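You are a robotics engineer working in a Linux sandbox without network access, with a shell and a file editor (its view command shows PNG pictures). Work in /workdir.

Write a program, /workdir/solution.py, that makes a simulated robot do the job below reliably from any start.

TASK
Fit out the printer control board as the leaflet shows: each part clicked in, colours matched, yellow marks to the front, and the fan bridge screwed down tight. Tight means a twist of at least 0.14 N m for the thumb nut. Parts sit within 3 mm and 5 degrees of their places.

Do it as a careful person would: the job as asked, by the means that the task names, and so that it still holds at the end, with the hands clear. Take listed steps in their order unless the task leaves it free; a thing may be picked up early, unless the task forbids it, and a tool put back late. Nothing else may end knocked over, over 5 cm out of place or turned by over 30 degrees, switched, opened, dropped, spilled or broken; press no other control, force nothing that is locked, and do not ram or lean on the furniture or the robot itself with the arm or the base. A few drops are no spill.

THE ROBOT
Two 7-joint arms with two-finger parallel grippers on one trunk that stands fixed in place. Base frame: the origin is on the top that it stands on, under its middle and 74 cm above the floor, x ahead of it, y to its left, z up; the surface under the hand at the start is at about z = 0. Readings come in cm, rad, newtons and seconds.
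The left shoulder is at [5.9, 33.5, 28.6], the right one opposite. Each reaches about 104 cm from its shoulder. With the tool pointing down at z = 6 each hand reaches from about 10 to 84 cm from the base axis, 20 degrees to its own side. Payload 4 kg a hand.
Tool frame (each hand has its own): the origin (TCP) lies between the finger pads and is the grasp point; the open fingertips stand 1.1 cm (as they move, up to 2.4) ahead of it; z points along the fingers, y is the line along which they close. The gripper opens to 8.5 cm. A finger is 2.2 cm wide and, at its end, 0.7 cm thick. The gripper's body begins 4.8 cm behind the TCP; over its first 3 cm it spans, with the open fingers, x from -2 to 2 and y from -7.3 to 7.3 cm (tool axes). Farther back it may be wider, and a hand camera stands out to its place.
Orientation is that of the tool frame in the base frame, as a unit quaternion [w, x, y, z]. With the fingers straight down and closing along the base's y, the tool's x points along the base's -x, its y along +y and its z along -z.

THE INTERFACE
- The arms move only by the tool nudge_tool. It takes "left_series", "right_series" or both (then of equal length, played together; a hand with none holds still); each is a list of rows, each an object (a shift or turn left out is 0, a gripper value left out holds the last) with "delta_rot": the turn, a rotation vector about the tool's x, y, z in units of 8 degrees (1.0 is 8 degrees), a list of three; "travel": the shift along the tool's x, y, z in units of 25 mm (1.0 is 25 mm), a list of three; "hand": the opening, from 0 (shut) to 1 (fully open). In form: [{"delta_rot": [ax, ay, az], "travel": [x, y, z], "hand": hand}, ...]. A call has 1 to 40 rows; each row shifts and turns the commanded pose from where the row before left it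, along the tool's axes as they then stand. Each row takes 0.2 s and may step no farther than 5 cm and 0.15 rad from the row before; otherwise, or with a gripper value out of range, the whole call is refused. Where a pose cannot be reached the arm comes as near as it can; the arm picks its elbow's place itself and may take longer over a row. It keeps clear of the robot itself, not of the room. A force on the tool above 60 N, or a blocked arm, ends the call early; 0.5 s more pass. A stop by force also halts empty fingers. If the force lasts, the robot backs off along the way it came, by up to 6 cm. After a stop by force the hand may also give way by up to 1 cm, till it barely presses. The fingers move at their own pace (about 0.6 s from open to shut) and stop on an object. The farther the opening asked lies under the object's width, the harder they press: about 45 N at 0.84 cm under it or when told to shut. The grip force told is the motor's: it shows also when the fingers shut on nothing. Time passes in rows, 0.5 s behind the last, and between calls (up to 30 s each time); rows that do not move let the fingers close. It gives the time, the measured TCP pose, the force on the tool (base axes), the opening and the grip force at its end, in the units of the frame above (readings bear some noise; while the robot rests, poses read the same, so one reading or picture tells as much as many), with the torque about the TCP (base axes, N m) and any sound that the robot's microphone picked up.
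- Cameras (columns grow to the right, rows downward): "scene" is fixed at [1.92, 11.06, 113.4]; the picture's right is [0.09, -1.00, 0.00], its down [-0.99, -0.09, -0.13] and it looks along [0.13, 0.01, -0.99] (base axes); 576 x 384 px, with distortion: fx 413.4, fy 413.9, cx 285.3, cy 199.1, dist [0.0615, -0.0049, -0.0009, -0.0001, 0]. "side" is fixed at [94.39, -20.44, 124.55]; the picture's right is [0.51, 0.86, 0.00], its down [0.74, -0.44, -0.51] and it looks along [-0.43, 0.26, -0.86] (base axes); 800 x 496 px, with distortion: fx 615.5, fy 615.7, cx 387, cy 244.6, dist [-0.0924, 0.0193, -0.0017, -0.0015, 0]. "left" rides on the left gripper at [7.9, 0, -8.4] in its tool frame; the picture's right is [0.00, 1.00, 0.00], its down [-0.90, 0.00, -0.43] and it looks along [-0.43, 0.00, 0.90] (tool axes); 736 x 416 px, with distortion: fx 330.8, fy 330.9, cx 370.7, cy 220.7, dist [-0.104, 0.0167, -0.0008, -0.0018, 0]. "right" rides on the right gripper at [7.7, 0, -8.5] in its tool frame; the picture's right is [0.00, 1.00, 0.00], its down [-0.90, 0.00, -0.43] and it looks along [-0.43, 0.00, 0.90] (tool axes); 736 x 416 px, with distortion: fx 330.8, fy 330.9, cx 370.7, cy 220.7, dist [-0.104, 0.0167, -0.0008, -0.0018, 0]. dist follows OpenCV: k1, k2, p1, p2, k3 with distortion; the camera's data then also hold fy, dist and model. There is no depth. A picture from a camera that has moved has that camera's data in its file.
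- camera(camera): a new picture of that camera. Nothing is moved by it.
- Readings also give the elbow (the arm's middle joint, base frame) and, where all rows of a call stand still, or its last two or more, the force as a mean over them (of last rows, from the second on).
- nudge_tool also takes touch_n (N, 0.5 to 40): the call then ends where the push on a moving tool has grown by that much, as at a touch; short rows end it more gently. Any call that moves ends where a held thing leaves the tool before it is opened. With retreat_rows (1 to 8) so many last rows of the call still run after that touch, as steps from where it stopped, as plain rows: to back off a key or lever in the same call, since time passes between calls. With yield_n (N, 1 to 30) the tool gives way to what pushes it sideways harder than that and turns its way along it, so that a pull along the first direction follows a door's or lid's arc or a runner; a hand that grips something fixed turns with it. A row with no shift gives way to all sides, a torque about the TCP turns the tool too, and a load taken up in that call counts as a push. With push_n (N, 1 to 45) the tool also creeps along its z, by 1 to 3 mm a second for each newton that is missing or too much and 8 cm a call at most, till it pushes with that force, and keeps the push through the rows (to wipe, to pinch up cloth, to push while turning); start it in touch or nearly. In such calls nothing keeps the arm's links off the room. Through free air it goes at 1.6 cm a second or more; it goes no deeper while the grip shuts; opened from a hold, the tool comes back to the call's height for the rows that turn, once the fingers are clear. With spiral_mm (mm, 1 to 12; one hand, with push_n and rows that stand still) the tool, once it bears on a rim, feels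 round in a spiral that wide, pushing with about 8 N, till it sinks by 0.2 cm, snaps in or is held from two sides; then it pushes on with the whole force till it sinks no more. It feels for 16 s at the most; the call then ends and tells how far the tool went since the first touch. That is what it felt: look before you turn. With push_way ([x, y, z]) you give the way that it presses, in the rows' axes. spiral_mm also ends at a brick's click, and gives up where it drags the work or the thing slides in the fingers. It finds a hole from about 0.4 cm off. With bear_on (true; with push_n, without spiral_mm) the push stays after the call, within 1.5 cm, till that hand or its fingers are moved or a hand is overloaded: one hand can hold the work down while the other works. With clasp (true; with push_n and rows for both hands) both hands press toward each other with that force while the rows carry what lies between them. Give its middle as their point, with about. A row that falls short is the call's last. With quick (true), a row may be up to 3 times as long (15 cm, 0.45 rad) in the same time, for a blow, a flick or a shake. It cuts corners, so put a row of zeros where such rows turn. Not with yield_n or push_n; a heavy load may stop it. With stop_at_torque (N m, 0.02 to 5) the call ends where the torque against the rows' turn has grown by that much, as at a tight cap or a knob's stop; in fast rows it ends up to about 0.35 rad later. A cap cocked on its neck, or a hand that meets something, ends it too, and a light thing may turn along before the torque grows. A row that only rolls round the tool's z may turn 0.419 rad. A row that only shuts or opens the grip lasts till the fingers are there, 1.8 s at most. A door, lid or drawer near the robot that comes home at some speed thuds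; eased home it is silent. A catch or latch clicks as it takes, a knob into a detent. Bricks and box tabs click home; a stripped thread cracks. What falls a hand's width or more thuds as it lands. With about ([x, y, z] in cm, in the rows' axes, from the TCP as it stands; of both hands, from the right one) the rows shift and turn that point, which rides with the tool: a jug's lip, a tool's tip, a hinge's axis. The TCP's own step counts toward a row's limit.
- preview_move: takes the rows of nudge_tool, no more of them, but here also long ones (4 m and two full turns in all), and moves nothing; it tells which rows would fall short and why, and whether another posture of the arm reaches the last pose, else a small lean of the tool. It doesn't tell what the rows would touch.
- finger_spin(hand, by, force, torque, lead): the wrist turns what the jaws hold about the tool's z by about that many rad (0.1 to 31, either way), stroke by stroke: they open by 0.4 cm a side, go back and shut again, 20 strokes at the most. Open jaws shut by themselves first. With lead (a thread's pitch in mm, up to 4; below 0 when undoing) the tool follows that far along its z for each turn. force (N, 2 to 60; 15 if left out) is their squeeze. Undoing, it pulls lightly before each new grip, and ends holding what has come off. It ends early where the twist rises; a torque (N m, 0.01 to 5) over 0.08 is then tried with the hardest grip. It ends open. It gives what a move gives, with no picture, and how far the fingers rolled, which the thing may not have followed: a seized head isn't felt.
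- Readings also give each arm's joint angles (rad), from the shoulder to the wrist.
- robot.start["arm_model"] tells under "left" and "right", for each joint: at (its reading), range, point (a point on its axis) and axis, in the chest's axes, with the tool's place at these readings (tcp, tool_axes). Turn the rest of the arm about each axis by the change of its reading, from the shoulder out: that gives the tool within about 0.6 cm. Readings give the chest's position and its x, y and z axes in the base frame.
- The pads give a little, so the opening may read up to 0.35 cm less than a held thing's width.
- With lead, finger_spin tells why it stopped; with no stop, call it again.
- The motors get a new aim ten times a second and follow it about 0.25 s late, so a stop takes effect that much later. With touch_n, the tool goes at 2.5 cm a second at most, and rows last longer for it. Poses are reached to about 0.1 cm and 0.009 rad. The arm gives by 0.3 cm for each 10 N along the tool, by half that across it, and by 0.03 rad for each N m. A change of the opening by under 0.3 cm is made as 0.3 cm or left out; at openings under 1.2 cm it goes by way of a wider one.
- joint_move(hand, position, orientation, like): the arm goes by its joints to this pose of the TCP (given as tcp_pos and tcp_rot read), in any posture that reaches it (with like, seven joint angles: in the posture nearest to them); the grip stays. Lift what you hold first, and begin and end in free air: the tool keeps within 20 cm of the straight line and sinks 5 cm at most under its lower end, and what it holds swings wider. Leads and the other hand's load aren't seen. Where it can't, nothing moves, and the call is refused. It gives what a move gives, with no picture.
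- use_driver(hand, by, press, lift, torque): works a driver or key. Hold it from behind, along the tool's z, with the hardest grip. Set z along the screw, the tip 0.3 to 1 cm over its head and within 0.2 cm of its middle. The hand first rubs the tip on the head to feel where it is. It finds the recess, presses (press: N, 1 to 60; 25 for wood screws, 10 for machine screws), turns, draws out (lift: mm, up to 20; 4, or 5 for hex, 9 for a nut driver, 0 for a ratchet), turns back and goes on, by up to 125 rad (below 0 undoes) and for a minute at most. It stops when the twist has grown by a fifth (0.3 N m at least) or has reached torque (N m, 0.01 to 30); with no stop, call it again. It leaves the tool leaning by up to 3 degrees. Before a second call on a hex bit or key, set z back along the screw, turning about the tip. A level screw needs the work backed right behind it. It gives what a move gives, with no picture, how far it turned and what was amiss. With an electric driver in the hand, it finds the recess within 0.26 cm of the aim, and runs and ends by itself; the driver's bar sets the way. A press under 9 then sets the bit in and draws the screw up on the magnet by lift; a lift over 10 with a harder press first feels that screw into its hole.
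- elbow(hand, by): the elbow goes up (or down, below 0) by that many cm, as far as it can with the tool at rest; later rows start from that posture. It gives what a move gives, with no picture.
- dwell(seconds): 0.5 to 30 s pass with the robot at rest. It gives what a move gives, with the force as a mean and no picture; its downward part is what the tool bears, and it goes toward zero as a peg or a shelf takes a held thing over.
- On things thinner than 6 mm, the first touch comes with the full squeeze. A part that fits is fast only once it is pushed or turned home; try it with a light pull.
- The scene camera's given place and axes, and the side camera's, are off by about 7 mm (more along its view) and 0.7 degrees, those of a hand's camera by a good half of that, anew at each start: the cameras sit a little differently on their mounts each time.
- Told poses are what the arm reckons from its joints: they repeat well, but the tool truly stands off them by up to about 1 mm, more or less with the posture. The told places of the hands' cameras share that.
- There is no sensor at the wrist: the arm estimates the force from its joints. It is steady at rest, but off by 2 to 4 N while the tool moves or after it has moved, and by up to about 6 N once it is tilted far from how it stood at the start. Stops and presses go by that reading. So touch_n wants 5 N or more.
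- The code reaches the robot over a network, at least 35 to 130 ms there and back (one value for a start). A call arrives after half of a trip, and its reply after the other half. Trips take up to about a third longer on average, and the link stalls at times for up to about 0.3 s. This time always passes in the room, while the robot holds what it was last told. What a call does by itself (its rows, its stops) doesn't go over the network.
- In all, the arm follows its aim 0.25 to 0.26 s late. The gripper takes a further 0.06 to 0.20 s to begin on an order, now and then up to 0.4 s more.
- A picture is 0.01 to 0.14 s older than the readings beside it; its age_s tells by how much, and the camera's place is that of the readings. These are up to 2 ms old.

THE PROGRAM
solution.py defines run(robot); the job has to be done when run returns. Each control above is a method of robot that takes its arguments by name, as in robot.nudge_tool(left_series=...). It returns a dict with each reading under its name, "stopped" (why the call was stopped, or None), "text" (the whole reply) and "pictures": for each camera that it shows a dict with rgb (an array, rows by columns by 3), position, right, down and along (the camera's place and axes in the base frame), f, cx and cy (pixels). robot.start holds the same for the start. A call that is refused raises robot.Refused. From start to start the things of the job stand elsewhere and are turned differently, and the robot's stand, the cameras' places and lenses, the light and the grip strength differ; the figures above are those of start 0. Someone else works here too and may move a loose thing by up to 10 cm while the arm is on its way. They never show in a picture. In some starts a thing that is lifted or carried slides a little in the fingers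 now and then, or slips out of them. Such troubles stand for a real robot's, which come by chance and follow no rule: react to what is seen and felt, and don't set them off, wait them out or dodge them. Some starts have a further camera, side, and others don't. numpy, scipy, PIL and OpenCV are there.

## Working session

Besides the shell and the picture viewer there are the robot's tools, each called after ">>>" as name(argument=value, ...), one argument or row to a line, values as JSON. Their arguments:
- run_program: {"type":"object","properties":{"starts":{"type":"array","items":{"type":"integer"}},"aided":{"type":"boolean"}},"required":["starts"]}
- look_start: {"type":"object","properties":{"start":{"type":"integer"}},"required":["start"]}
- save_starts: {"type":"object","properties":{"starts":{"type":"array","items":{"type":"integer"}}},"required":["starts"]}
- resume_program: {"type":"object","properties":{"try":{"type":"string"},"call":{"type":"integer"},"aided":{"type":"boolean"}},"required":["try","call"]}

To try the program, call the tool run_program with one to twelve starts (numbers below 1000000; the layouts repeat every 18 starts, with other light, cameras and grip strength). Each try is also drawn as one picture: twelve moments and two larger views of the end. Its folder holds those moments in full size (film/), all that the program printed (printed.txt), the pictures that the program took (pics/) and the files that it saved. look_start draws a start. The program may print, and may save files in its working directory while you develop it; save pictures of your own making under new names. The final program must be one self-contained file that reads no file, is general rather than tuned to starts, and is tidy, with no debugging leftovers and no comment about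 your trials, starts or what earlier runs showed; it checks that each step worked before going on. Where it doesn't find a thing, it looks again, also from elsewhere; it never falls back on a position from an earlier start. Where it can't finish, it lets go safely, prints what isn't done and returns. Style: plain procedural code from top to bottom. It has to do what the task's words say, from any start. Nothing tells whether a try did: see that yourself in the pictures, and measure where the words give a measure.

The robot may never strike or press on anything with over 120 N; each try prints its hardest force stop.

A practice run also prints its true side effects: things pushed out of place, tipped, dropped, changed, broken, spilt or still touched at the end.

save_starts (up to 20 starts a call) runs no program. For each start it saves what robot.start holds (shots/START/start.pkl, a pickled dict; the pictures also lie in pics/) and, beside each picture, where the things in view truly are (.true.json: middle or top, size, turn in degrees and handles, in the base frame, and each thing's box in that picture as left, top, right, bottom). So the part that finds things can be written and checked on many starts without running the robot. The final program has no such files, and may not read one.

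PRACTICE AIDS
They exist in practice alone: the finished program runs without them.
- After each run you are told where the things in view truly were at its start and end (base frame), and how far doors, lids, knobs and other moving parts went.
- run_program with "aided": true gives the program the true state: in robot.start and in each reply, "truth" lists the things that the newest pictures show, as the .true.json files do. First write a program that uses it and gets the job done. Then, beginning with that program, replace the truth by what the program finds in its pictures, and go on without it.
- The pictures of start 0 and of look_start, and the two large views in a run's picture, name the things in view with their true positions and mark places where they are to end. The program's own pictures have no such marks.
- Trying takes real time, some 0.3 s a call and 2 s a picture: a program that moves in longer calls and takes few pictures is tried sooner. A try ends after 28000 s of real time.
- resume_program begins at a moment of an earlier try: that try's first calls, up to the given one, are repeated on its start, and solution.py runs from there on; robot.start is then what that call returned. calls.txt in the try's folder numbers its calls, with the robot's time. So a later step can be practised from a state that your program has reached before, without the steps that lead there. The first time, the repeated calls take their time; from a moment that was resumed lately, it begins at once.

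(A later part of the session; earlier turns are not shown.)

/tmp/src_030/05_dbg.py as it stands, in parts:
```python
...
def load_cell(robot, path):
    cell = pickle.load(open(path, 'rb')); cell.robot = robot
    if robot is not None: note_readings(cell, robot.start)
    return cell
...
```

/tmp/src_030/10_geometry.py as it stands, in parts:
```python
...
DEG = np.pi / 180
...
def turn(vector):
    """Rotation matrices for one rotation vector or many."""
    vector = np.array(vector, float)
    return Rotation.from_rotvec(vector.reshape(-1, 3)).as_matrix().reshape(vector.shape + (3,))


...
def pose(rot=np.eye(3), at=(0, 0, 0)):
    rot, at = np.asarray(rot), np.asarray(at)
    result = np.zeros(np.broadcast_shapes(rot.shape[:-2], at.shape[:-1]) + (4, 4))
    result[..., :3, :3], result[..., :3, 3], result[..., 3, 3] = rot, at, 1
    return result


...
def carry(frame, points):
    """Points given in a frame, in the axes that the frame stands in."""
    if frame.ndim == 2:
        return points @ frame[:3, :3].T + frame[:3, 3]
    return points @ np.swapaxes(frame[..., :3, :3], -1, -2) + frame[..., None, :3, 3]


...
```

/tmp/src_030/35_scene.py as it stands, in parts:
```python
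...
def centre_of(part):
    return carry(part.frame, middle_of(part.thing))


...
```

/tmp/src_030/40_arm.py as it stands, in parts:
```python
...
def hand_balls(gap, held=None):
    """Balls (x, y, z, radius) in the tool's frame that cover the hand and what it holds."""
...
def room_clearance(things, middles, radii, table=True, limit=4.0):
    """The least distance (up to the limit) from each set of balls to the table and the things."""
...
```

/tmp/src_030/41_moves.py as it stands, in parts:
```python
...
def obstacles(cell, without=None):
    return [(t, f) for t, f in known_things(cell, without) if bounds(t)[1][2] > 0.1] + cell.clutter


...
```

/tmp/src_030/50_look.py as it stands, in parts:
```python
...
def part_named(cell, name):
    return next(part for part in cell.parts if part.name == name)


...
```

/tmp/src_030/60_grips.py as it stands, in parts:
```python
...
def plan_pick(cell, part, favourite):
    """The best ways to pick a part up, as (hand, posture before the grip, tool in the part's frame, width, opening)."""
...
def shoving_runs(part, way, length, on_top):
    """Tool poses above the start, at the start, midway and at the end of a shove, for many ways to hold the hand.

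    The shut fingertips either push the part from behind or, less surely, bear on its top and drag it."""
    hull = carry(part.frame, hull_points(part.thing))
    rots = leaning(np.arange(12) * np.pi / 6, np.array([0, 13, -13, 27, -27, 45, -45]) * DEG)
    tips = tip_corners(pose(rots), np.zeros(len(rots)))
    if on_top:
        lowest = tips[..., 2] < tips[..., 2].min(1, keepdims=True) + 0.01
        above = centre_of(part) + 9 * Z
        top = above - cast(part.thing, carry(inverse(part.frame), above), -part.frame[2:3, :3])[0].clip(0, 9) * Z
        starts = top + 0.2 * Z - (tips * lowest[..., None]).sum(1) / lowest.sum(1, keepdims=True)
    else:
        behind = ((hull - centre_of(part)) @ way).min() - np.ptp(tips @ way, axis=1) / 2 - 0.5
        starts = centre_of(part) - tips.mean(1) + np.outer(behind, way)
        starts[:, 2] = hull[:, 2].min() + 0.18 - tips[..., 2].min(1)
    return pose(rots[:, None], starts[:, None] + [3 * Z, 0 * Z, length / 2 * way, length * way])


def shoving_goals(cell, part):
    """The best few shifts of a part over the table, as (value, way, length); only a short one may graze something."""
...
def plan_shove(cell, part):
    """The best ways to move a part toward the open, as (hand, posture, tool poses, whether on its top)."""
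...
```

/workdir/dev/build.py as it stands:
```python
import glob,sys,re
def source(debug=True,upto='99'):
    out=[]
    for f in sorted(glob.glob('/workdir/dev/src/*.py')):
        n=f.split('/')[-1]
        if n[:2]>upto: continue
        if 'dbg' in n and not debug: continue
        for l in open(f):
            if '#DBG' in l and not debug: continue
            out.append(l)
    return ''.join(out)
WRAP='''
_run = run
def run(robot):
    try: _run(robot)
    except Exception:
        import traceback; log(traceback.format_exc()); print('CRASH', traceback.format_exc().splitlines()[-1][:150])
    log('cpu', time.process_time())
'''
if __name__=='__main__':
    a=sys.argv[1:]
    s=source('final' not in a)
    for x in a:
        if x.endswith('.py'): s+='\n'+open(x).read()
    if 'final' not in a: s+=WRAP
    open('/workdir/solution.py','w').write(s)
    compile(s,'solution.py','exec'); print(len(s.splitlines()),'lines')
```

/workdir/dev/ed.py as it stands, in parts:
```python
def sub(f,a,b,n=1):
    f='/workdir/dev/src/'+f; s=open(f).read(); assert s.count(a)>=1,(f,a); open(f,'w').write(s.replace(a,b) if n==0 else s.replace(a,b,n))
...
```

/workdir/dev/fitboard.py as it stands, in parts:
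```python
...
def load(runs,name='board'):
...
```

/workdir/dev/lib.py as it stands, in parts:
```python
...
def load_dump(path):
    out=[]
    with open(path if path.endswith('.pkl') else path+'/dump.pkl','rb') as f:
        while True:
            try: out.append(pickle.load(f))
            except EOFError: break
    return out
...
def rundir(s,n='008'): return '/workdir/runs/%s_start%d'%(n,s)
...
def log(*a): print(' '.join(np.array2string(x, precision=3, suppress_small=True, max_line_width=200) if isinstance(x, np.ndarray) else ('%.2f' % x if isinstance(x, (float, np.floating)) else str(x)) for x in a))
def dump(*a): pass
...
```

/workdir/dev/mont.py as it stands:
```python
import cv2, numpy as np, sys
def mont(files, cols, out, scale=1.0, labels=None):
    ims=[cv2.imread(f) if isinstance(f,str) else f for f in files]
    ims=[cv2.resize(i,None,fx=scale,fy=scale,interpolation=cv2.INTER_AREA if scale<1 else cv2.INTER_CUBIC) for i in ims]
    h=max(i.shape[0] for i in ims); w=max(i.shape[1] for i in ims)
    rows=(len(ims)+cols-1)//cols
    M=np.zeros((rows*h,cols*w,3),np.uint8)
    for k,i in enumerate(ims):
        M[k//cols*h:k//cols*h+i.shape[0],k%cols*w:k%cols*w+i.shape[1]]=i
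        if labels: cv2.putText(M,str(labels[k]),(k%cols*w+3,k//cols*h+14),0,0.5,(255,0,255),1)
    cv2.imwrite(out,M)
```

```bash
cd /workdir/dev; cat lib.py | head -60; cat t_full.py; cat src/05_dbg.py; grep -n "refusal\|trouble" src/*.py; grep -n -B2 -A3 "fit = max(fits, key=lambda f: f.value)" src/70_handle.py
```

```text
import sys,pickle,time,json,glob,os
sys.path.insert(0,'/workdir/dev')
from build import source
open('/tmp/_src.py','w').write(source())
exec(compile(source(),'/tmp/_src.py','exec'))
from mont import mont
np.set_printoptions(precision=3,suppress=True,linewidth=170)
def Rq(q): return Rotation.from_quat([q[1],q[2],q[3],q[0]]).as_matrix()
def bgr(im): return np.ascontiguousarray((im if im.dtype==np.uint8 else (np.clip(im,0,1)*255).astype(np.uint8))[:,:,::-1])
def overlay(view,thing,frame,size=None,out=400,step=0.06,color=(255,0,255),gamma=.8):
    cam=camera_pose(view); eye=cam[:3,3]
    s,pl,_=edge_points(thing,carry(inverse(frame),eye),step)
    P=carry(frame,thing.middle[s]+thing.half[s]*pl)
    vis=paint_along(thing,frame,eye,unit(P-eye),view.hiders)[0]>np.linalg.norm(P-eye,axis=1)-.03
    px,d=project(view,P); ok=in_picture(view,px,d,-20); px,vis=(px[ok],vis[ok]) if ok.any() else (px,vis)
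    c=(px.min(0)+px.max(0))/2; w=size or (px.max(0)-px.min(0)).max()*1.35+10
    k=out/w; M=np.array([[-k,0,out/2+k*c[0]],[0,-k,out/2+k*c[1]]])
    im=cv2.warpAffine(bgr((view.image/255.)**gamma),M,(out,out),flags=cv2.INTER_CUBIC)
    for u in px[vis]@M[:,:2].T+M[:,2]:
        if 0<=u[0]<out-1 and 0<=u[1]<out-1: im[int(round(u[1])),int(round(u[0]))]=color
    return im
def load_dump(path):
    out=[]
    with open(path if path.endswith('.pkl') else path+'/dump.pkl','rb') as f:
        while True:
            try: out.append(pickle.load(f))
            except EOFError: break
    return out
def unpack(d,mounts=None):
    v=Record(**d)
    if not hasattr(v,'gain'):
        v.gain=table_gain(v.image,table_gain(v.image,np.ones(3)/255,.2),.09)
    v.hiders=[(Record(**t),f) for t,f in v.hiders]
    if mounts is not None: v.mount=mounts[v.hand]
    return v
def rundir(s,n='008'): return '/workdir/runs/%s_start%d'%(n,s)
def crop(v,p,size,out=260):
    px,d=project(v,np.array([p],float)); c=px[0]; k=out/(330.8/d[0]*size); M=np.array([[-k,0,out/2+k*c[0]],[0,-k,out/2+k*c[1]]])
    return cv2.warpAffine(bgr(v.image),M,(out,out),flags=cv2.INTER_CUBIC)
def log(*a): print(' '.join(np.array2string(x, precision=3, suppress_small=True, max_line_width=200) if isinstance(x, np.ndarray) else ('%.2f' % x if isinstance(x, (float, np.floating)) else str(x)) for x in a))
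def dump(*a): pass
def load_views(s,n='008',mounts=None):
    hands=[Record(name=h,mount=np.zeros(6) if mounts is None else mounts[k].copy()) for k,h in enumerate(('left','right'))]
    V=[unpack(d,{h.name:h.mount for h in hands}) for nm,c,d in load_dump(rundir(s,n)) if nm=='view']
    if not hasattr(V[0],'tool'):
        for h in hands:
            d=np.array([inverse(v.read)@v.told for v in V if v.hand==h.name]); h.camera=pose(Rotation.from_matrix(d[:,:3,:3]).mean().as_matrix(),np.median(d[:,:3,3],0))
            for v in V:
                if v.hand==h.name: v.tool=v.told@inverse(h.camera); v.hiders=[(finger_shape(v.gap),v.tool)]
    return hands,V
def yaw_of(F): return np.arctan2(F[1,0],F[0,0])/DEG
def kind_shape(n):
    w=n.split()
    if 'driver' in n: return driver_shape(w[0])
    if 'relay' in n: return relay_shape()
    if 'processor' in n: return processor_shape()
    if 'fuse' in n: return fuse_shape(w[0])
    if 'terminal' in n: return terminal_shape(w[0],2.03 if w[0]=='green' else 1.51)
    if 'spacer' in n: return spacer_shape()
    if 'nut' in n: return nut_shape()
def run(robot):
    cell=make_cell(robot); study_table(cell); save_cell(cell,'studied')
    for part in cell.parts:
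        ok=fit_part(cell,part)
        save_cell(cell,'after_%d'%cell.parts.index(part))
        if not ok:
            log('GAVE UP',part.name); break
    stand_clear(cell)
    log('END',[p.name for p in cell.parts if not p.fitted]); print('undone',[p.name for p in cell.parts if not p.fitted])
import pickle, time, os
T0 = time.time(); LOG = []; CLOCK = [0.0]
def log(*a):
    s = ' '.join(np.array2string(x, precision=2, suppress_small=True, max_line_width=200) if isinstance(x, np.ndarray) else ('%.2f' % x if isinstance(x, (float, np.floating)) else str(x)) for x in a)
    with open('log.txt', 'a') as f: f.write('[%4.0f|%4.0f] %s\n' % (CLOCK[0], time.time() - T0, s))
def log_reply(cell, reply):
    if 'clock' in reply: CLOCK[0] = reply['clock']
    extra = {k: v for k, v in reply.items() if not any(k.endswith(e) for e in ('_tcp_pos', '_tcp_rot', '_contact_force', '_wrist_torque', '_finger_gap', '_gripper_force', 'joint angles', '_elbow')) and k not in ('text', 'clock', 'chest position', 'chest axes', 'truth', 'pictures', 'arm_model') and 'joints allow' not in k and 'mean force' not in k and not k.startswith('stopped in') and v}
    if extra: log('   reply', extra)
    if reply.get('truth'): cell.truth = reply['truth']
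def dump(name, obj):
    with open('dump.pkl', 'ab') as f: pickle.dump((name, CLOCK[0], obj), f)
def packview(v):
    d = dict(vars(v)); d['mount'] = v.mount.copy()
    d['hiders'] = [(dict(vars(t), cache={}), f) for t, f in v.hiders]; d.pop('cache', None)
    return d
def save_cell(cell, name):
    def plain(o, memo={}):
        return o
    robot = cell.robot; cell.robot = None
    seeds = [(h.__dict__.pop('seeds', None), h.__dict__.pop('seed_tools', None)) for h in cell.hands]
    with open(name + '.pkl', 'wb') as f: pickle.dump(cell, f)
    cell.robot = robot
    for h, (a, b) in zip(cell.hands, seeds):
        if a is not None: h.seeds, h.seed_tools = a, b
    log('saved', name, 'calls', CALLS[0])
def load_cell(robot, path):
    cell = pickle.load(open(path, 'rb')); cell.robot = robot
    if robot is not None: note_readings(cell, robot.start)
    return cell
CALLS = [0]
def pixel_rays(view, pixels):
    matrix = np.array([[view.focal[0], 0, view.centre[0]], [0, view.focal[1], view.centre[1]], [0, 0, 1]])
    flat = cv2.undistortPoints(np.asarray(pixels, float).reshape(-1, 1, 2), matrix, view.lens)[:, 0]
    return unit(np.c_[flat, np.ones(len(flat))]) @ camera_pose(view)[:3, :3].T
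src/41_moves.py:219:            except cell.robot.Refused as refusal:
src/41_moves.py:220:                log("joint_move refused", refusal)  #DBG
src/80_fit.py:259:        except (Slipped, cell.robot.Refused) as trouble:
src/80_fit.py:260:            log("   SLIPPED", repr(trouble))  #DBG
153-    fit, turns = max(fits, key=lambda f: f.value), pose(yaws(4 if slack else 2)[1:])
154-    fits += [refined(frame, 0.02, 0.01, fit.bonus - 0.7) for frame in fit.frame @ turns if marked]
155:    fit = max(fits, key=lambda f: f.value)
156-    change = inverse(tool) @ fit.frame @ inverse(in_hand)  #DBG
157-    log("   offered" if slack else "   in hand", carry(inverse(tool) @ fit.frame, middle) - carry(in_hand, middle), turn_vector(change[:3, :3]) / DEG, "colours", fit.colours, "edges", fit.edges, np.array([f.value for f in fits]))  #DBG
158-    return fit
```

```bash
cd /workdir/dev; export OMP_NUM_THREADS=1 PYTHONPATH=.:$PYTHONPATH; python3 -c "
from lib import *
d=rundir(181,'030'); print(d)
import os; print(os.listdir(d))
t=open(d+'/log.txt').read().splitlines(); print(len(t))
i=[k for k,l in enumerate(t) if 'relay' in l][0]
print('\n'.join(x[:200] for x in t[i:i+110]))
"
```

```text
/workdir/runs/030_start181
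['log.txt', 'film', 'calls.txt', 'after_3.pkl', 'solution.py', 'after_0.pkl', 'after_2.pkl', 'printed.txt', 'studied.pkl', 'pics', 'dump.pkl', 'after_1.pkl', 'after_4.pkl', 'film.png']
233
[  84| 371]    candidate relay 10.45 [11.04 43.81  0.79] 
[  84| 371]    candidate purple stepper driver 8.46 [17.42 33.94  0.71] 
[  84| 371]    candidate orange terminal block 7.89 [ 11.49 -16.03   0.7 ] 
[  84| 371]    candidate white stepper driver 7.86 [25.31 43.16  0.71] 
[  84| 371]    candidate left spacer 7.59 [44.98 -7.96  1.71] 
[  84| 371]    candidate blue stepper driver 7.42 [ 9.48 26.34  0.71] 
[  84| 371]    candidate red fuse 7.05 [ 8.08 19.68  0.21] 
[  84| 371]    candidate left spacer 7.04 [9.17 6.76 1.71] 
[  84| 371]    candidate red stepper driver 7.01 [18.87 50.67  0.71] 
[  84| 372]    candidate blue fuse 6.03 [32.94  1.54  0.21] 
[  84| 372]    candidate left thumb nut 6.00 [15.77 24.97  1.27] 
[  84| 372]    candidate left thumb nut 3.51 [37.91 13.54  1.59] 
[  84| 375] clutter [[23, 71, 27, 77, 7], [30, 71, 36, 77, 8], [23, 80, 27, 85, 7], [30, 80, 36, 83, 8]]
[  84| 375] saved studied calls 0
[  84| 375] ==== purple stepper driver
[ 118| 392]       no route right True [ 4.   -1.07]
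[ 120| 401]    looked right 2 [17.35 33.96  0.71] tilt 103.09 colours 2.61 edges 0.77
[ 120| 404]    pick plan right value 4.71 hold 0.39 bite 0.65 direct -0.00 pass 2.50 w 2.04 3.14 lean 27.00 jaw [-0. -1. -0.] way [-0.77  0.    0.64] 5
[ 129| 411]    before grip [ 0.   -0.02  0.  ] 2.11 0.83
[ 137| 416]    grip right 2.03 for 2.04
[ 139| 422]    in hand [-0.17  0.   -0.  ] [ 0.01  0.06 -0.01] colours 1.12 edges 0.57 [2.68 1.23 1.99]
[ 139| 425]    hand-over plan bite [0.79 0.73 0.73] w [1.2  0.92 0.92] [5.9  5.45 5.45] 25 [ 44.01 -11.69  12.07] tip z [0.   0.25 0.89] jaw [ 0. -1.  0.]
[ 156| 448]    offered [ 0.21 -0.21 -0.01] [1.2  0.6  0.69] colours 2.11 edges 0.77 [5.65 4.87 1.95 1.49 2.52]
[ 167| 456]    grip left 1.21 for 1.20
[ 170| 460]    in hand [-0.07  0.   -0.  ] [-0.03  0.08  0.05] colours 1.46 edges 0.97 [3.62 2.79 1.89]
[ 175| 468]    board seen [-0.01  0.08 -0.01] [0.   0.   0.04] 0.81
[ 180| 472]       push 8 {} sank 0.41 [-1.  -0.7  5.3]
[ 180| 472]    gauge -0.05 at [-8.   1.9  0.6]
[ 186| 476]       push 7 {} sank 0.63 [-2.8  0.5  1.7]
[ 188| 478]       push 13 {} sank 0.11 [-4.8  0.7 13.3]
[ 189| 479]    reply {'heard': 'snap'}
[ 189| 479]       push 19 {} sank 0.14 [-5.8  0.7 17. ]
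[ 189| 479]    sunk to [-0.09 -0.07 -0.  ] of 0.60 clicks 1
[ 197| 485]    reply {'stopped': "stopped in row 9 (left hand): the force on the tool changed by as much as was asked; the commanded pose now lies on the row's line, as far along as the tool got"}
[ 199| 487]       push 20 {} sank 0.02 [-2.3  0.4 21. ]
[ 199| 487]    pressed [-0.    0.06  0.03] [-2.3  0.4 21. ] 1
[ 200| 489] saved after_0 calls 0
[ 200| 489] ==== red stepper driver
[ 207| 501]    looked left 2 [18.87 50.79  0.71] tilt 103.09 colours 2.58 edges 0.72
[ 207| 506]    pick plan left value 6.01 hold 0.41 bite 0.96 direct -0.00 pass 2.51 w 2.04 3.14 lean 13.00 jaw [-0. -1. -0.] way [-0.9   0.    0.44] 4
[ 215| 512]    before grip [-0.04 -0.03  0.  ] 2.04 0.85
[ 222| 516]    grip left 2.03 for 2.04
[ 224| 520]    in hand [-0.24  0.02 -0.  ] [-0.    0.   -0.07] colours 1.40 edges 0.77 [3.25 2.52 2.07]
[ 224| 522]    hand-over plan bite [0.85 0.91 0.91] w [1.2  0.92 0.92] [6.14 5.68 5.68] 25 [41.97 -3.63  5.91] tip z [0.   0.25 0.83] jaw [ 0. -1.  0.]
[ 241| 541]    offered [ 0.23 -0.01  0.06] [-1.25  0.89 -0.89] colours 2.09 edges 0.82 [5.84 5.24 2.26 1.84 2.73]
[ 251| 547]    grip right 1.25 for 1.20
[ 254| 553]    in hand [ 0.06 -0.01  0.  ] [ 0.07 -0.09 -0.12] colours 1.33 edges 0.92 [3.41 2.6  1.91]
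[ 269| 569]    board seen [-0.03 -0.05  0.01] [-0.   -0.    0.01] 0.79
[ 274| 573]       push 8 {} sank 0.29 [-1.2 -1.4  7.8]
[ 274| 573]    gauge -0.14 at [-1.9  1.3  0.6]
[ 280| 577]       push 7 {} sank 0.70 [-2.9  0.5  3.1]
[ 281| 578]       push 13 {} sank 0.10 [-3.4 -2.5 12.6]
[ 283| 579]       push 19 {} sank 0.05 [-3.9 -4.3 18.2]
[ 283| 579]    sunk to [-0.09  0.01  0.03] of 0.60 clicks 0
[ 292| 585]    reply {'heard': 'snap'}
[ 292| 585]       push 20 {} sank 0.12 [-2.2 -6.  20. ]
[ 292| 585]    pressed [ 0.    0.08 -0.  ] [-2.2 -6.  20. ] 1
[ 294| 586] saved after_1 calls 0
[ 294| 586] ==== blue stepper driver
[ 301| 606]    looked right 2 [ 9.37 26.36  0.71] tilt 103.09 colours 2.73 edges 0.72
[ 301| 612]    NO PICK
[ 301| 632]    shove plan 150 [(13.2, 'left', [-5.9, -8.1], False), (11.0, 'right', [5.1, 3.1], False)]
[ 335| 652]    shoved to [ 3.76 18.73  0.71] False
[ 345| 672]    looked right 2 [ 4.11 20.04  0.71] tilt 103.09 colours 2.54 edges 0.64
[ 345| 675]    pick plan right value 4.75 hold 0.55 bite 1.39 direct 0.00 pass 2.36 w 2.04 3.14 lean 13.00 jaw [0. 1. 0.] way [-1.  0.  0.] 7
[ 353| 682]    before grip [ 0.02  0.03 -0.  ] 3.17 0.63
[ 359| 686]    grip right 2.03 for 2.04
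[ 361| 689]    in hand [-0.11  0.    0.  ] [ 0.03 -0.09  0.2 ] colours 2.79 edges 0.95 [6.47 5.49 2.28]
[ 361| 690]    hand-over plan bite [0.73 0.67 0.67] w [1.2  0.92 0.92] [5.71 5.32 5.32] 25 [41.   -0.24  6.61] tip z [0.   0.25 0.95] jaw [ 0. -1.  0.]
[ 387| 726]    offered [ 0.16  0.18 -0.  ] [ 0.2  -0.7   0.26] colours 2.29 edges 0.72 [5.84 5.02 2.38 1.73 2.53]
[ 396| 732]    grip left 1.21 for 1.20
[ 399| 738]    in hand [-0.1 -0.  -0. ] [ 0.01  0.17 -0.03] colours 1.28 edges 0.95 [3.41 2.68 1.82]
[ 402| 744]    board seen [ 0.05  0.08 -0.02] [0. 0. 0.] 0.77
[ 407| 750]       push 8 {} sank 0.45 [-0.3 -1.2  5.7]
[ 407| 750]    gauge -0.05 at [1.  1.2 0.6]
[ 416| 756]       push 7 {} sank 0.19 [-1.   1.3  7.2]
[ 419| 759]    reply {'stopped': 'stopped in row 5 (left hand): it sank and bears again, or is held from two sides; the commanded pose is now the measured one', 'the left tool went since the first tou
[ 421| 759]       push 13 {'spiral_mm': 2.5} sank 0.69 [-0.5 -1.8  0.7]
[ 422| 761]       push 13 {} sank 0.00 [-1.9 -0.4 13.3]
[ 424| 762]       push 19 {} sank 0.01 [-2.5  0.1 19.1]
[ 424| 762]    sunk to [ 0.15 -0.1  -0.05] of 0.60 clicks 0
[ 432| 767]    reply {'stopped': "stopped in row 8 (left hand): the force on the tool changed by as much as was asked; the commanded pose now lies on the row's line, as far along as the tool got"}
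[ 433| 768]       push 20 {} sank 0.02 [-3.1  2.  21.2]
[ 435| 769]       push 30 {} sank 0.00 [-3.7  2.8 27.5]
[ 437| 770]       push 40 {} sank 0.01 [-4.5  4.3 39.9]
[ 437| 770]    pressed [-0.    0.03  0.04] [-4.5  4.3 39.9] 0
[ 443| 791]    looked left 2 [29.34 16.88  3.08] tilt 7.20 colours 1.57 edges 0.73
[ 443| 804]    pick plan left value 9.49 hold 1.14 bite 1.03 direct 4.99 pass 0.00 w 0.92 2.02 lean 7.20 jaw [1. 0. 0.] way [-0. -0. -1.] 8
[ 456| 812]    before grip [-0.07 -0.03 -0.  ] 1.25 0.58
[ 462| 815]    grip left 0.97 for 0.92
[ 464| 820]    in hand [0.11 0.01 0.  ] [ 0.01 -0.02  0.01] colours 0.84 edges 0.16 [1.79 1.15 1.35]
[ 467| 826]    board seen [-0.01  0.04  0.  ] [-0.    0.    0.08] 0.60
[ 472| 830]       push 8 {} sank 0.40 [-1.6 -1.2  5.9]
[ 472| 830]    gauge -0.02 at [1.  1.2 0.6]
[ 478| 834]       push 7 {} sank 0.29 [-0.1  0.1  6.3]
[ 482| 837]    reply {'stopped': 'stopped in row 5 (left hand): it sank and bears again, or is held from two sides; the commanded pose is now the measured one', 'the left tool went since the first tou
[ 483| 838]       push 13 {'spiral_mm': 2.5} sank 0.65 [-1.1  0.   0.7]
[ 483| 838]    sunk to [ 0.01 -0.1  -0.01] of 0.60 clicks 1
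[ 491| 843]    reply {'stopped': "stopped in row 8 (left hand): the force on the tool changed by as much as was asked; the commanded pose now lies on the row's line, as far along as the tool got"}
[ 492| 844]       push 20 {} sank 0.02 [-2.7  0.2 19.6]
[ 492| 844]    pressed [-0.07  0.04  0.02] [-2.7  0.2 19.6] 1
[ 494| 846] saved after_2 calls 0
[ 494| 846] ==== white stepper driver
[ 499| 857]    looked left 2 [25.36 43.25  0.71] tilt 103.09 colours 3.36 edges 0.70
[ 499| 859]    pick plan left value 6.37 hold 0.55 bite 1.39 direct 0.00 pass 2.66 w 2.04 3.14 lean 13.00 jaw [-0. -1. -0.] way [-1.  0.  0.] 5
[ 508| 867]    before grip [-0.03 -0.03  0.  ] 3.01 0.99
[ 516| 871]    grip left 2.03 for 2.04
[ 518| 876]    in hand [-0.03 -0.02 -0.  ] [-0.06 -0.22  0.07] colours 2.82 edges 0.90 [4.87 4.18 3.07]
[ 518| 878]    hand-over plan bite [0.79 0.79 0.79] w [1.2  0.92 0.92] [6.13 5.57 5.57] 25 [41.66 -3.18  5.71] tip z [0.   0.25 0.89] jaw [ 0. -1.  0.]
[ 533| 899]    offered [ 0.16 -0.1   0.12] [0.17 1.15 0.32] colours 2.48 edges 0.71 [6.12 5.39 2.63 2.39 2.19]
```

```bash
cd /workdir/runs/030_start181; awk '/==== relay/{f=1} f' log.txt | cut -c1-220 | head -70
```

```text
[ 582| 951] ==== relay
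[ 592| 966]    looked left 2 [10.97 43.88  0.79] tilt 90.00 colours 3.02 edges 0.74
[ 592| 967]    pick plan left value 4.74 hold 1.09 bite 1.09 direct 0.00 pass 0.00 w 1.99 3.09 lean 42.00 jaw [0. 1. 0.] way [-0.74  0.   -0.67] 4
[ 600| 974]    before grip [-0.01 -0.08 -0.  ] 1.93 0.99
[ 605| 978]    grip left 1.99 for 1.99
[ 607| 985]    in hand [-0.08  0.    0.  ] [-0.04 -0.23  0.06] colours 1.30 edges 0.98 [5.   4.27 1.44]
[ 607| 985]    hand-over plan bite [] w [] [] 0
[ 626|1004]    set down [ 46.73 -26.21   1.08]
[ 639|1030]    looked right 2 [ 46.76 -26.28   1.13] tilt 0.00 colours 2.01 edges 0.98
[ 639|1037]    pick plan right value 9.53 hold 1.27 bite 0.85 direct 4.99 pass 0.00 w 1.58 2.68 lean 0.00 jaw [1. 0. 0.] way [-0. -0. -1.] 8
[ 647|1044]    before grip [-0.01 -0.04  0.  ] 1.90 0.99
[ 652|1046]    grip right 1.60 for 1.58
[ 655|1050]    in hand [ 0. -0. -0.] [ 0.   -0.1  -0.01] colours 2.03 edges 0.98 [4.48 3.15 2.21]
[ 667|1063]    reply {'stopped': 'stopped in row 30 (right hand): the held thing left the tool; the commanded pose is now the measured one', 'heard': 'thud'}
[ 667|1063]    SLIPPED Slipped()
[ 667|1063]    search relay [17.26 27.32  0.  ]
[ 677|1080]    candidate relay 5.24 [4.72 4.53 2.26] 
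[ 688|1097]    looked left 2 [5.09 3.74 3.44] tilt 176.71 colours 1.46 edges 0.88
[ 688|1102]    NO PICK
[ 708|1137]    looked right 2 [4.43 4.87 3.3 ] tilt 149.27 colours 1.68 edges 0.35
[ 708|1139]    NO PICK
[ 708|1150]    shove plan 10 []
[ 738|1174]    looked right 2 [3.27 4.76 1.1 ] tilt 180.00 colours 1.97 edges 0.80
[ 738|1178]    NO PICK
[ 754|1212]    looked right 2 [3.27 4.74 1.1 ] tilt 180.00 colours 2.39 edges 0.83
[ 754|1219]    NO PICK
[ 754|1247]    search relay None
[ 810|1305]    candidate relay 2.42 [3.1  4.67 0.79] 
[ 826|1327]    looked right 2 [3.28 4.76 1.11] tilt 180.00 colours 2.44 edges 0.82
[ 826|1331]    NO PICK
[ 841|1364]    looked right 2 [3.28 4.74 1.11] tilt 180.00 colours 2.38 edges 0.80
[ 841|1366]    NO PICK
[ 858|1405]    looked right 2 [3.28 4.75 1.1 ] tilt 180.00 colours 2.36 edges 0.80
[ 858|1408]    NO PICK
[ 883|1464]    looked right 2 [3.28 4.76 1.1 ] tilt 180.00 colours 2.27 edges 0.82
[ 883|1469]    NO PICK
[ 883|1485]    search relay None
[ 942|1555]    candidate relay 2.32 [3.37 4.73 1.1 ] 
[ 957|1579]    looked right 2 [3.27 4.74 1.11] tilt 180.00 colours 2.34 edges 0.81
[ 957|1585]    NO PICK
[ 973|1626]    looked right 2 [3.27 4.75 1.11] tilt 180.00 colours 2.12 edges 0.65
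[ 973|1630]    NO PICK
[ 989|1664]    looked right 2 [3.26 4.78 1.1 ] tilt 180.00 colours 2.13 edges 0.68
[ 989|1668]    NO PICK
[1006|1711]    looked right 2 [3.28 4.74 1.1 ] tilt 180.00 colours 2.35 edges 0.81
[1006|1716]    NO PICK
[1006|1735]    search relay None
[1128|1916]    candidate relay 1.09 [3.36 4.77 1.11] 
[1128|1916]    candidate relay 0.49 [33.32 81.58  0.79] spare
[1128|1916]    candidate relay 0.41 [25.14 81.32  0.79] spare
[1128|1916]    candidate relay 0.30 [33.44 72.67  2.07] spare
[1128|1916]    candidate relay 0.24 [ 0.19 -4.18  0.92] spare
[1128|1916]    candidate relay 0.18 [44.12 16.69  2.45] spare
[1128|1916]    candidate relay 0.05 [24.64 72.22  2.92] spare
[1160|1938]    looked left 2 [3.41 4.79 1.11] tilt 180.00 colours 2.22 edges 0.67
[1160|1941]    NO PICK
[1187|1976]    looked right 2 [3.28 4.74 1.11] tilt 180.00 colours 2.39 edges 0.82
[1187|1977]    NO PICK
[1209|2003]    looked left 2 [3.4  4.79 1.1 ] tilt 180.00 colours 2.22 edges 0.66
[1209|2004]    NO PICK
[1223|2022]       no route after making way right
[1227|2025]       elbow strays right 4.00 -0.31 1.02
[1237|2036]    looked right 2 [3.27 4.73 1.11] tilt 180.00 colours 2.34 edges 0.80
[1237|2038]    NO PICK
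[1237|2045]    search relay None
[1354|2170]    candidate relay 0.56 [3.37 4.77 1.11] 
[1354|2170]    candidate relay 0.50 [33.04 73.29  1.1 ] spare
[1354|2170]    candidate relay 0.48 [33.34 81.55  0.79] spare
[1354|2170]    candidate relay 0.43 [ 36.91 -15.03   0.93] spare
[1354|2170]    candidate relay 0.38 [25.12 80.86  1.  ] spare
```

View /workdir/runs/030_start181/film.png

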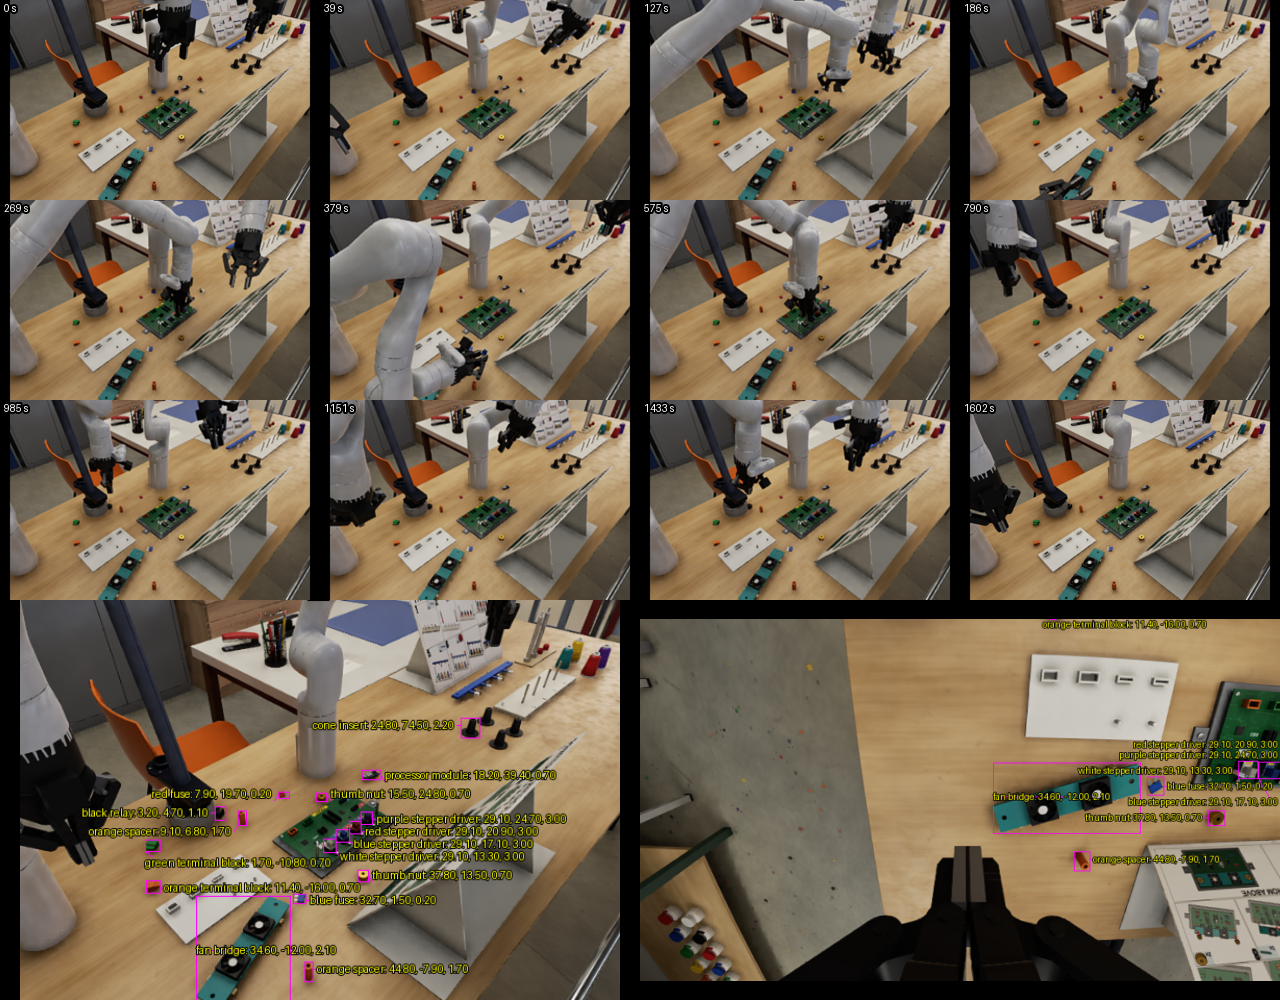

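```bash
cd /workdir/dev; export OMP_NUM_THREADS=1 PYTHONPATH=.:$PYTHONPATH; cat > /tmp/sh181.py <<'E'
from lib import *
cell=load_cell(None,rundir(181,'030')+'/after_4.pkl')
p=part_named(cell,'relay'); print(p.frame, p.last_place)
if p.frame is None:
    D=[d for d in load_dump(rundir(181,'030')) if d[0]!='view']
    print(set(d[0] for d in D))
else:
    print(centre_of(p))
    g=shoving_goals(cell,p); print(len(g)); 
    for v,w,l in g: print(round(v,2),w,l)
    t=time.time(); print(len(plan_shove(cell,p)),time.time()-t)
E
python3 /tmp/sh181.py; grep -n "dump(" src/*.py
```

```text
[[-0.263 -0.82   0.509 24.696]
 [-0.935  0.087 -0.343 74.748]
 [ 0.237 -0.566 -0.79   3.494]
 [ 0.     0.     0.     1.   ]] None
[24.948 74.578  3.103]
30
12.3 [-0.963  0.27   0.   ] 10
12.21 [-0.993 -0.119  0.   ] 10
11.69 [-0.872 -0.49   0.   ] 10
11.2 [-0.618 -0.786  0.   ] 10
11.2 [-0.27  -0.963  0.   ] 20
11.2 [ 0.119 -0.993  0.   ] 20
11.2 [ 0.49  -0.872  0.   ] 20
11.2 [-0.993 -0.119  0.   ] 20
11.2 [-0.872 -0.49   0.   ] 20
11.2 [-0.618 -0.786  0.   ] 20
11.09 [ 0.786 -0.618  0.   ] 20
10.98 [-0.27  -0.963  0.   ] 10
10.98 [ 0.119 -0.993  0.   ] 10
10.97 [0.993 0.119 0.   ] 20
10.79 [-0.993 -0.119  0.   ] 6
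10.7 [-0.963  0.27   0.   ] 6
10.48 [ 0.963 -0.27   0.   ] 20
9.79 [-0.872 -0.49   0.   ] 6
9.76 [-0.786  0.618  0.   ] 6
9.29 [ 0.49  -0.872  0.   ] 10
7.3 [-0.963  0.27   0.   ] 3
7.08 [ 0.49  -0.872  0.   ] 6
6.83 [0.618 0.786 0.   ] 6
6.82 [ 0.786 -0.618  0.   ] 6
6.49 [0.872 0.49  0.   ] 6
5.83 [ 0.119 -0.993  0.   ] 6
5.64 [-0.27  -0.963  0.   ] 6
5.43 [-0.618 -0.786  0.   ] 6
4.76 [0.618 0.786 0.   ] 3
4.72 [ 0.786 -0.618  0.   ] 10
0 7.321608781814575
src/05_dbg.py:11:def dump(name, obj):
src/05_dbg.py:12:    with open('dump.pkl', 'ab') as f: pickle.dump((name, CLOCK[0], obj), f)
src/05_dbg.py:22:    with open(name + '.pkl', 'wb') as f: pickle.dump(cell, f)
src/50_look.py:17:    view.gap = hand.gap; view.tag = getattr(cell, "tag", None); dump("view", dict(packview(view), truth=getattr(cell, "truth", None)))  #DBG
src/70_handle.py:28:    if fit: log("   looked", hand.name, len(views), carry(fit.frame, middle_of(part.thing)), "tilt", np.arccos(fit.frame[2, 2].clip(-1, 1)) / DEG, "colours", fit.colours, "edges", fit.edges); dump("fit", dict(what="looked", name=part.name, frame=fit.frame, n=len(views)))  #DBG
src/70_handle.py:111:    log("   before grip", (fit.frame - part.frame)[:3, 3], fit.colours, fit.edges); dump("fit", dict(what="before", name=part.name, frame=fit.frame, n=1))  #DBG
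src/70_handle.py:165:    dump("fit", dict(what="held", name=part.name, frame=fit.frame, prior=part.in_hand, n=1))  #DBG
src/70_handle.py:184:    dump("fit", dict(what="offered", name=part.name, frame=fit.frame, prior=part.in_hand, n=2))  #DBG
src/80_fit.py:137:    log("   in place", (fit.frame - seat)[:3, 3], "colours", fit.colours, "edges", fit.edges, felt); dump("fit", dict(what="placed", name=part.name, frame=fit.frame, n=1))  #DBG
```

```bash
cd /workdir/dev; export OMP_NUM_THREADS=1 PYTHONPATH=.:$PYTHONPATH; tail -22 /workdir/runs/030_start181/log.txt | cut -c1-200; cat > /tmp/sh181.py <<'E'
from lib import *
cell=load_cell(None,rundir(181,'030')+'/after_4.pkl')
p=part_named(cell,'relay')
D=[d for d in load_dump(rundir(181,'030')) if d[0]=='fit' and d[2]['what']=='looked' and d[2]['name']=='relay' and 700<d[1]<900]
p.frame=D[-1][2]['frame']; pickle.dump(p.frame,open('/tmp/f181.pkl','wb'))
print(p.frame, centre_of(p))
g=shoving_goals(cell,p); print(len(g)); 
for v,w,l in g: print(round(v,2),w,l)
t=time.time(); print(len(plan_shove(cell,p)),time.time()-t)
things, balls = obstacles(cell, p), hand_balls(0.0)
for v,way,length in g[:12]:
  for on_top in (False,True):
    runs=shoving_runs(p,way,length,on_top)
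    room=np.array([room_clearance(things + [(p.thing, p.frame)] * (k < 2), carry(runs[:, k], balls[:, :3]), balls[:, 3], False, 1.0) for k in range(4)])
    k=room.min(0).argmax(); print(way,length,on_top,room[:,k],runs[k,1,:3,2])
E
python3 /tmp/sh181.py
```

```text
[1400|2205]       elbow strays right 1.67 -1.74 0.34
[1404|2213]    looked right 2 [3.28 4.76 1.11] tilt 180.00 colours 2.38 edges 0.84
[1404|2214]    NO PICK
[1421|2235]    looked right 2 [3.32 4.77 1.11] tilt 180.00 colours 1.96 edges 0.78
[1421|2236]    NO PICK
[1441|2261]    looked right 2 [3.27 4.79 1.1 ] tilt 180.00 colours 2.27 edges 0.83
[1441|2262]    NO PICK
[1441|2270]    search relay None
[1558|2405]    candidate relay 0.53 [24.71 72.76  1.66] 
[1558|2405]    candidate relay 0.49 [33.49 81.37  0.99] spare
[1558|2405]    candidate relay 0.44 [32.92 72.89  1.81] spare
[1558|2405]    candidate relay 0.35 [24.47 80.42  2.03] spare
[1558|2405]    candidate relay 0.22 [3.17 4.65 0.79] spare
[1558|2405]    candidate relay 0.19 [44.13 10.4   1.99] spare
[1558|2405]    candidate relay 0.12 [44.35 17.37  3.48] spare
[1558|2405]    candidate relay 0.10 [ 0.56 -4.23  2.03] spare
[1589|2423]    looked left 2 [24.95 74.58  3.1 ] tilt 142.16 colours 3.40 edges 0.21
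[1589|2424]    NO PICK
[1589|2431] saved after_4 calls 0
[1589|2431] GAVE UP relay
[1602|2437] END ['relay', 'processor module', 'red fuse', 'blue fuse', 'orange terminal block', 'green terminal block', 'left spacer', 'right spacer', 'fan bridge', 'left thumb nut', 'right thumb nut'
[1602|2437] cpu 537.05
[[ 0.896  0.444  0.     3.279]
 [ 0.444 -0.896 -0.     4.759]
 [ 0.     0.    -1.     1.6  ]
 [ 0.     0.     0.     1.   ]] [3.279 4.759 1.105]
30
12.42 [-0.067  0.998  0.   ] 10
11.86 [0.32  0.948 0.   ] 10
11.81 [-0.444  0.896  0.   ] 10
10.98 [0.658 0.753 0.   ] 10
10.63 [-0.067  0.998  0.   ] 6
10.45 [0.32  0.948 0.   ] 6
10.26 [-0.444  0.896  0.   ] 6
9.2 [-0.753  0.658  0.   ] 6
8.89 [0.32  0.948 0.   ] 3
8.85 [0.998 0.067 0.   ] 10
8.63 [ 0.948 -0.32   0.   ] 10
8.62 [-0.067  0.998  0.   ] 3
8.28 [0.658 0.753 0.   ] 6
8.12 [0.658 0.753 0.   ] 3
7.8 [-0.444  0.896  0.   ] 3
7.79 [0.658 0.753 0.   ] 20
7.49 [ 0.753 -0.658  0.   ] 10
6.91 [0.896 0.444 0.   ] 3
6.78 [0.32  0.948 0.   ] 20
6.71 [-0.067  0.998  0.   ] 20
6.69 [ 0.948 -0.32   0.   ] 20
6.64 [ 0.753 -0.658  0.   ] 20
6.48 [-0.753  0.658  0.   ] 3
6.37 [0.998 0.067 0.   ] 3
6.36 [0.998 0.067 0.   ] 20
6.25 [ 0.948 -0.32   0.   ] 6
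5.38 [0.32  0.948 0.   ] 1.2
5.27 [0.658 0.753 0.   ] 1.2
5.23 [-0.067  0.998  0.   ] 1.2
2.93 [0.896 0.444 0.   ] 1.2
0 6.892048597335815
[-0.067  0.998  0.   ] 10 False [-1.664 -1.716 -0.11   1.   ] [-0.612 -0.354 -0.707]
[-0.067  0.998  0.   ] 10 True [-0.139 -0.624  1.     1.   ] [ 0.354 -0.612 -0.707]
[0.32  0.948 0.   ] 10 False [-1.371 -2.066  0.819  1.   ] [-0.354 -0.612 -0.707]
[0.32  0.948 0.   ] 10 True [-0.139 -0.624  1.     1.   ] [ 0.354 -0.612 -0.707]
[-0.444  0.896  0.   ] 10 False [-0.676 -0.921  1.     1.   ] [-0.    -0.707 -0.707]
[-0.444  0.896  0.   ] 10 True [-0.139 -0.624  1.     1.   ] [ 0.354 -0.612 -0.707]
[0.658 0.753 0.   ] 10 False [-1.341 -2.066  0.499  1.   ] [-0.354 -0.612 -0.707]
[0.658 0.753 0.   ] 10 True [-0.139 -0.624  0.795  1.   ] [ 0.354 -0.612 -0.707]
[-0.067  0.998  0.   ] 6 False [-1.664 -1.716 -0.063  0.208] [-0.612 -0.354 -0.707]
[-0.067  0.998  0.   ] 6 True [-0.139 -0.624  1.     1.   ] [ 0.354 -0.612 -0.707]
[0.32  0.948 0.   ] 6 False [-1.371 -2.066  0.208  1.   ] [-0.354 -0.612 -0.707]
[0.32  0.948 0.   ] 6 True [-0.139 -0.624  1.     1.   ] [ 0.354 -0.612 -0.707]
[-0.444  0.896  0.   ] 6 False [-0.676 -0.921  0.015  1.   ] [-0.    -0.707 -0.707]
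[-0.444  0.896  0.   ] 6 True [-0.139 -0.624  1.     1.   ] [ 0.354 -0.612 -0.707]
[-0.753  0.658  0.   ] 6 False [-0.466 -0.141 -0.217  1.   ] [-0.    -0.707 -0.707]
[-0.753  0.658  0.   ] 6 True [-0.139 -0.624  0.174  1.   ] [ 0.354 -0.612 -0.707]
[0.32  0.948 0.   ] 3 False [-1.371 -2.066 -1.157  0.208] [-0.354 -0.612 -0.707]
[0.32  0.948 0.   ] 3 True [-0.139 -0.624  0.839  1.   ] [ 0.354 -0.612 -0.707]
[0.998 0.067 0.   ] 10 False [-0.656 -1.172  0.615 -0.276] [-0.    -0.707 -0.707]
[0.998 0.067 0.   ] 10 True [-0.139 -0.624 -0.266  1.   ] [ 0.354 -0.612 -0.707]
[ 0.948 -0.32   0.   ] 10 False [-0.346 -0.346  0.383 -0.188] [-0.    -0.454 -0.891]
[ 0.948 -0.32   0.   ] 10 True [-0.139 -0.788  0.235  1.   ] [-0.354 -0.612 -0.707]
[-0.067  0.998  0.   ] 3 False [-1.664 -1.716 -1.021 -0.063] [-0.612 -0.354 -0.707]
[-0.067  0.998  0.   ] 3 True [-0.139 -0.624  0.639  1.   ] [ 0.354 -0.612 -0.707]
```

```bash
cd /workdir/dev; export OMP_NUM_THREADS=1 PYTHONPATH=.:$PYTHONPATH; python3 - <<'E'
from ed import *
sub('60_grips.py',"np.array([0, 13, -13, 27, -27, 45, -45]) * DEG)","np.array([0, 13, -13, 27, -27, 45, -45, 60, -60]) * DEG)")
E
cat > /tmp/sh181b.py <<'E'
from lib import *
cell=load_cell(None,rundir(181,'030')+'/after_4.pkl')
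p=part_named(cell,'relay'); F=pickle.load(open('/tmp/f181.pkl','rb'))
for a in (0,-30,-55,-90,-120,30):
    p.frame=pose(turn(a*DEG*Z))@F
    t=time.time(); n=len(plan_pick(cell,p,None)); P=plan_shove(cell,p) if not n else []
    print(a,centre_of(p),'picks',n,'shoves',len(P),round(time.time()-t,1))
    for h,j,run,top in P[:3]: print('   ',h.name,top,run[1,:3,2],(run[3]-run[1])[:3,3])
E
python3 /tmp/sh181b.py
```

```text
0 [3.279 4.759 1.105] picks 0 shoves 0 8.1
-30 [5.219 2.482 1.105] picks 0 shoves 0 8.9
   pick plan right value -0.22 hold 0.35 bite 0.33 direct -0.00 pass 0.00 w 1.99 3.09 lean 55.00 jaw [-0. -1. -0.] way [-0.819  0.     0.574] 2
-55 [5.778 0.044 1.105] picks 2 shoves 0 1.4
   pick plan left value 6.32 hold 0.25 bite 0.22 direct -0.00 pass 1.67 w 1.99 3.09 lean 27.00 jaw [0. 1. 0.] way [-0.454  0.     0.891] 1
-90 [ 4.759 -3.279  1.105] picks 1 shoves 0 1.4
   pick plan left value 5.92 hold 0.54 bite 0.52 direct -0.00 pass 1.77 w 1.99 3.09 lean 13.00 jaw [0. 1. 0.] way [-0.225  0.     0.974] 1
-120 [ 2.482 -5.219  1.105] picks 1 shoves 0 1.0
   pick plan right value 8.48 hold 0.54 bite 0.52 direct -0.00 pass 1.77 w 1.99 3.09 lean 13.00 jaw [0. 1. 0.] way [-0.225  0.     0.974] 3
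30 [0.46  5.76  1.105] picks 3 shoves 0 1.0
```

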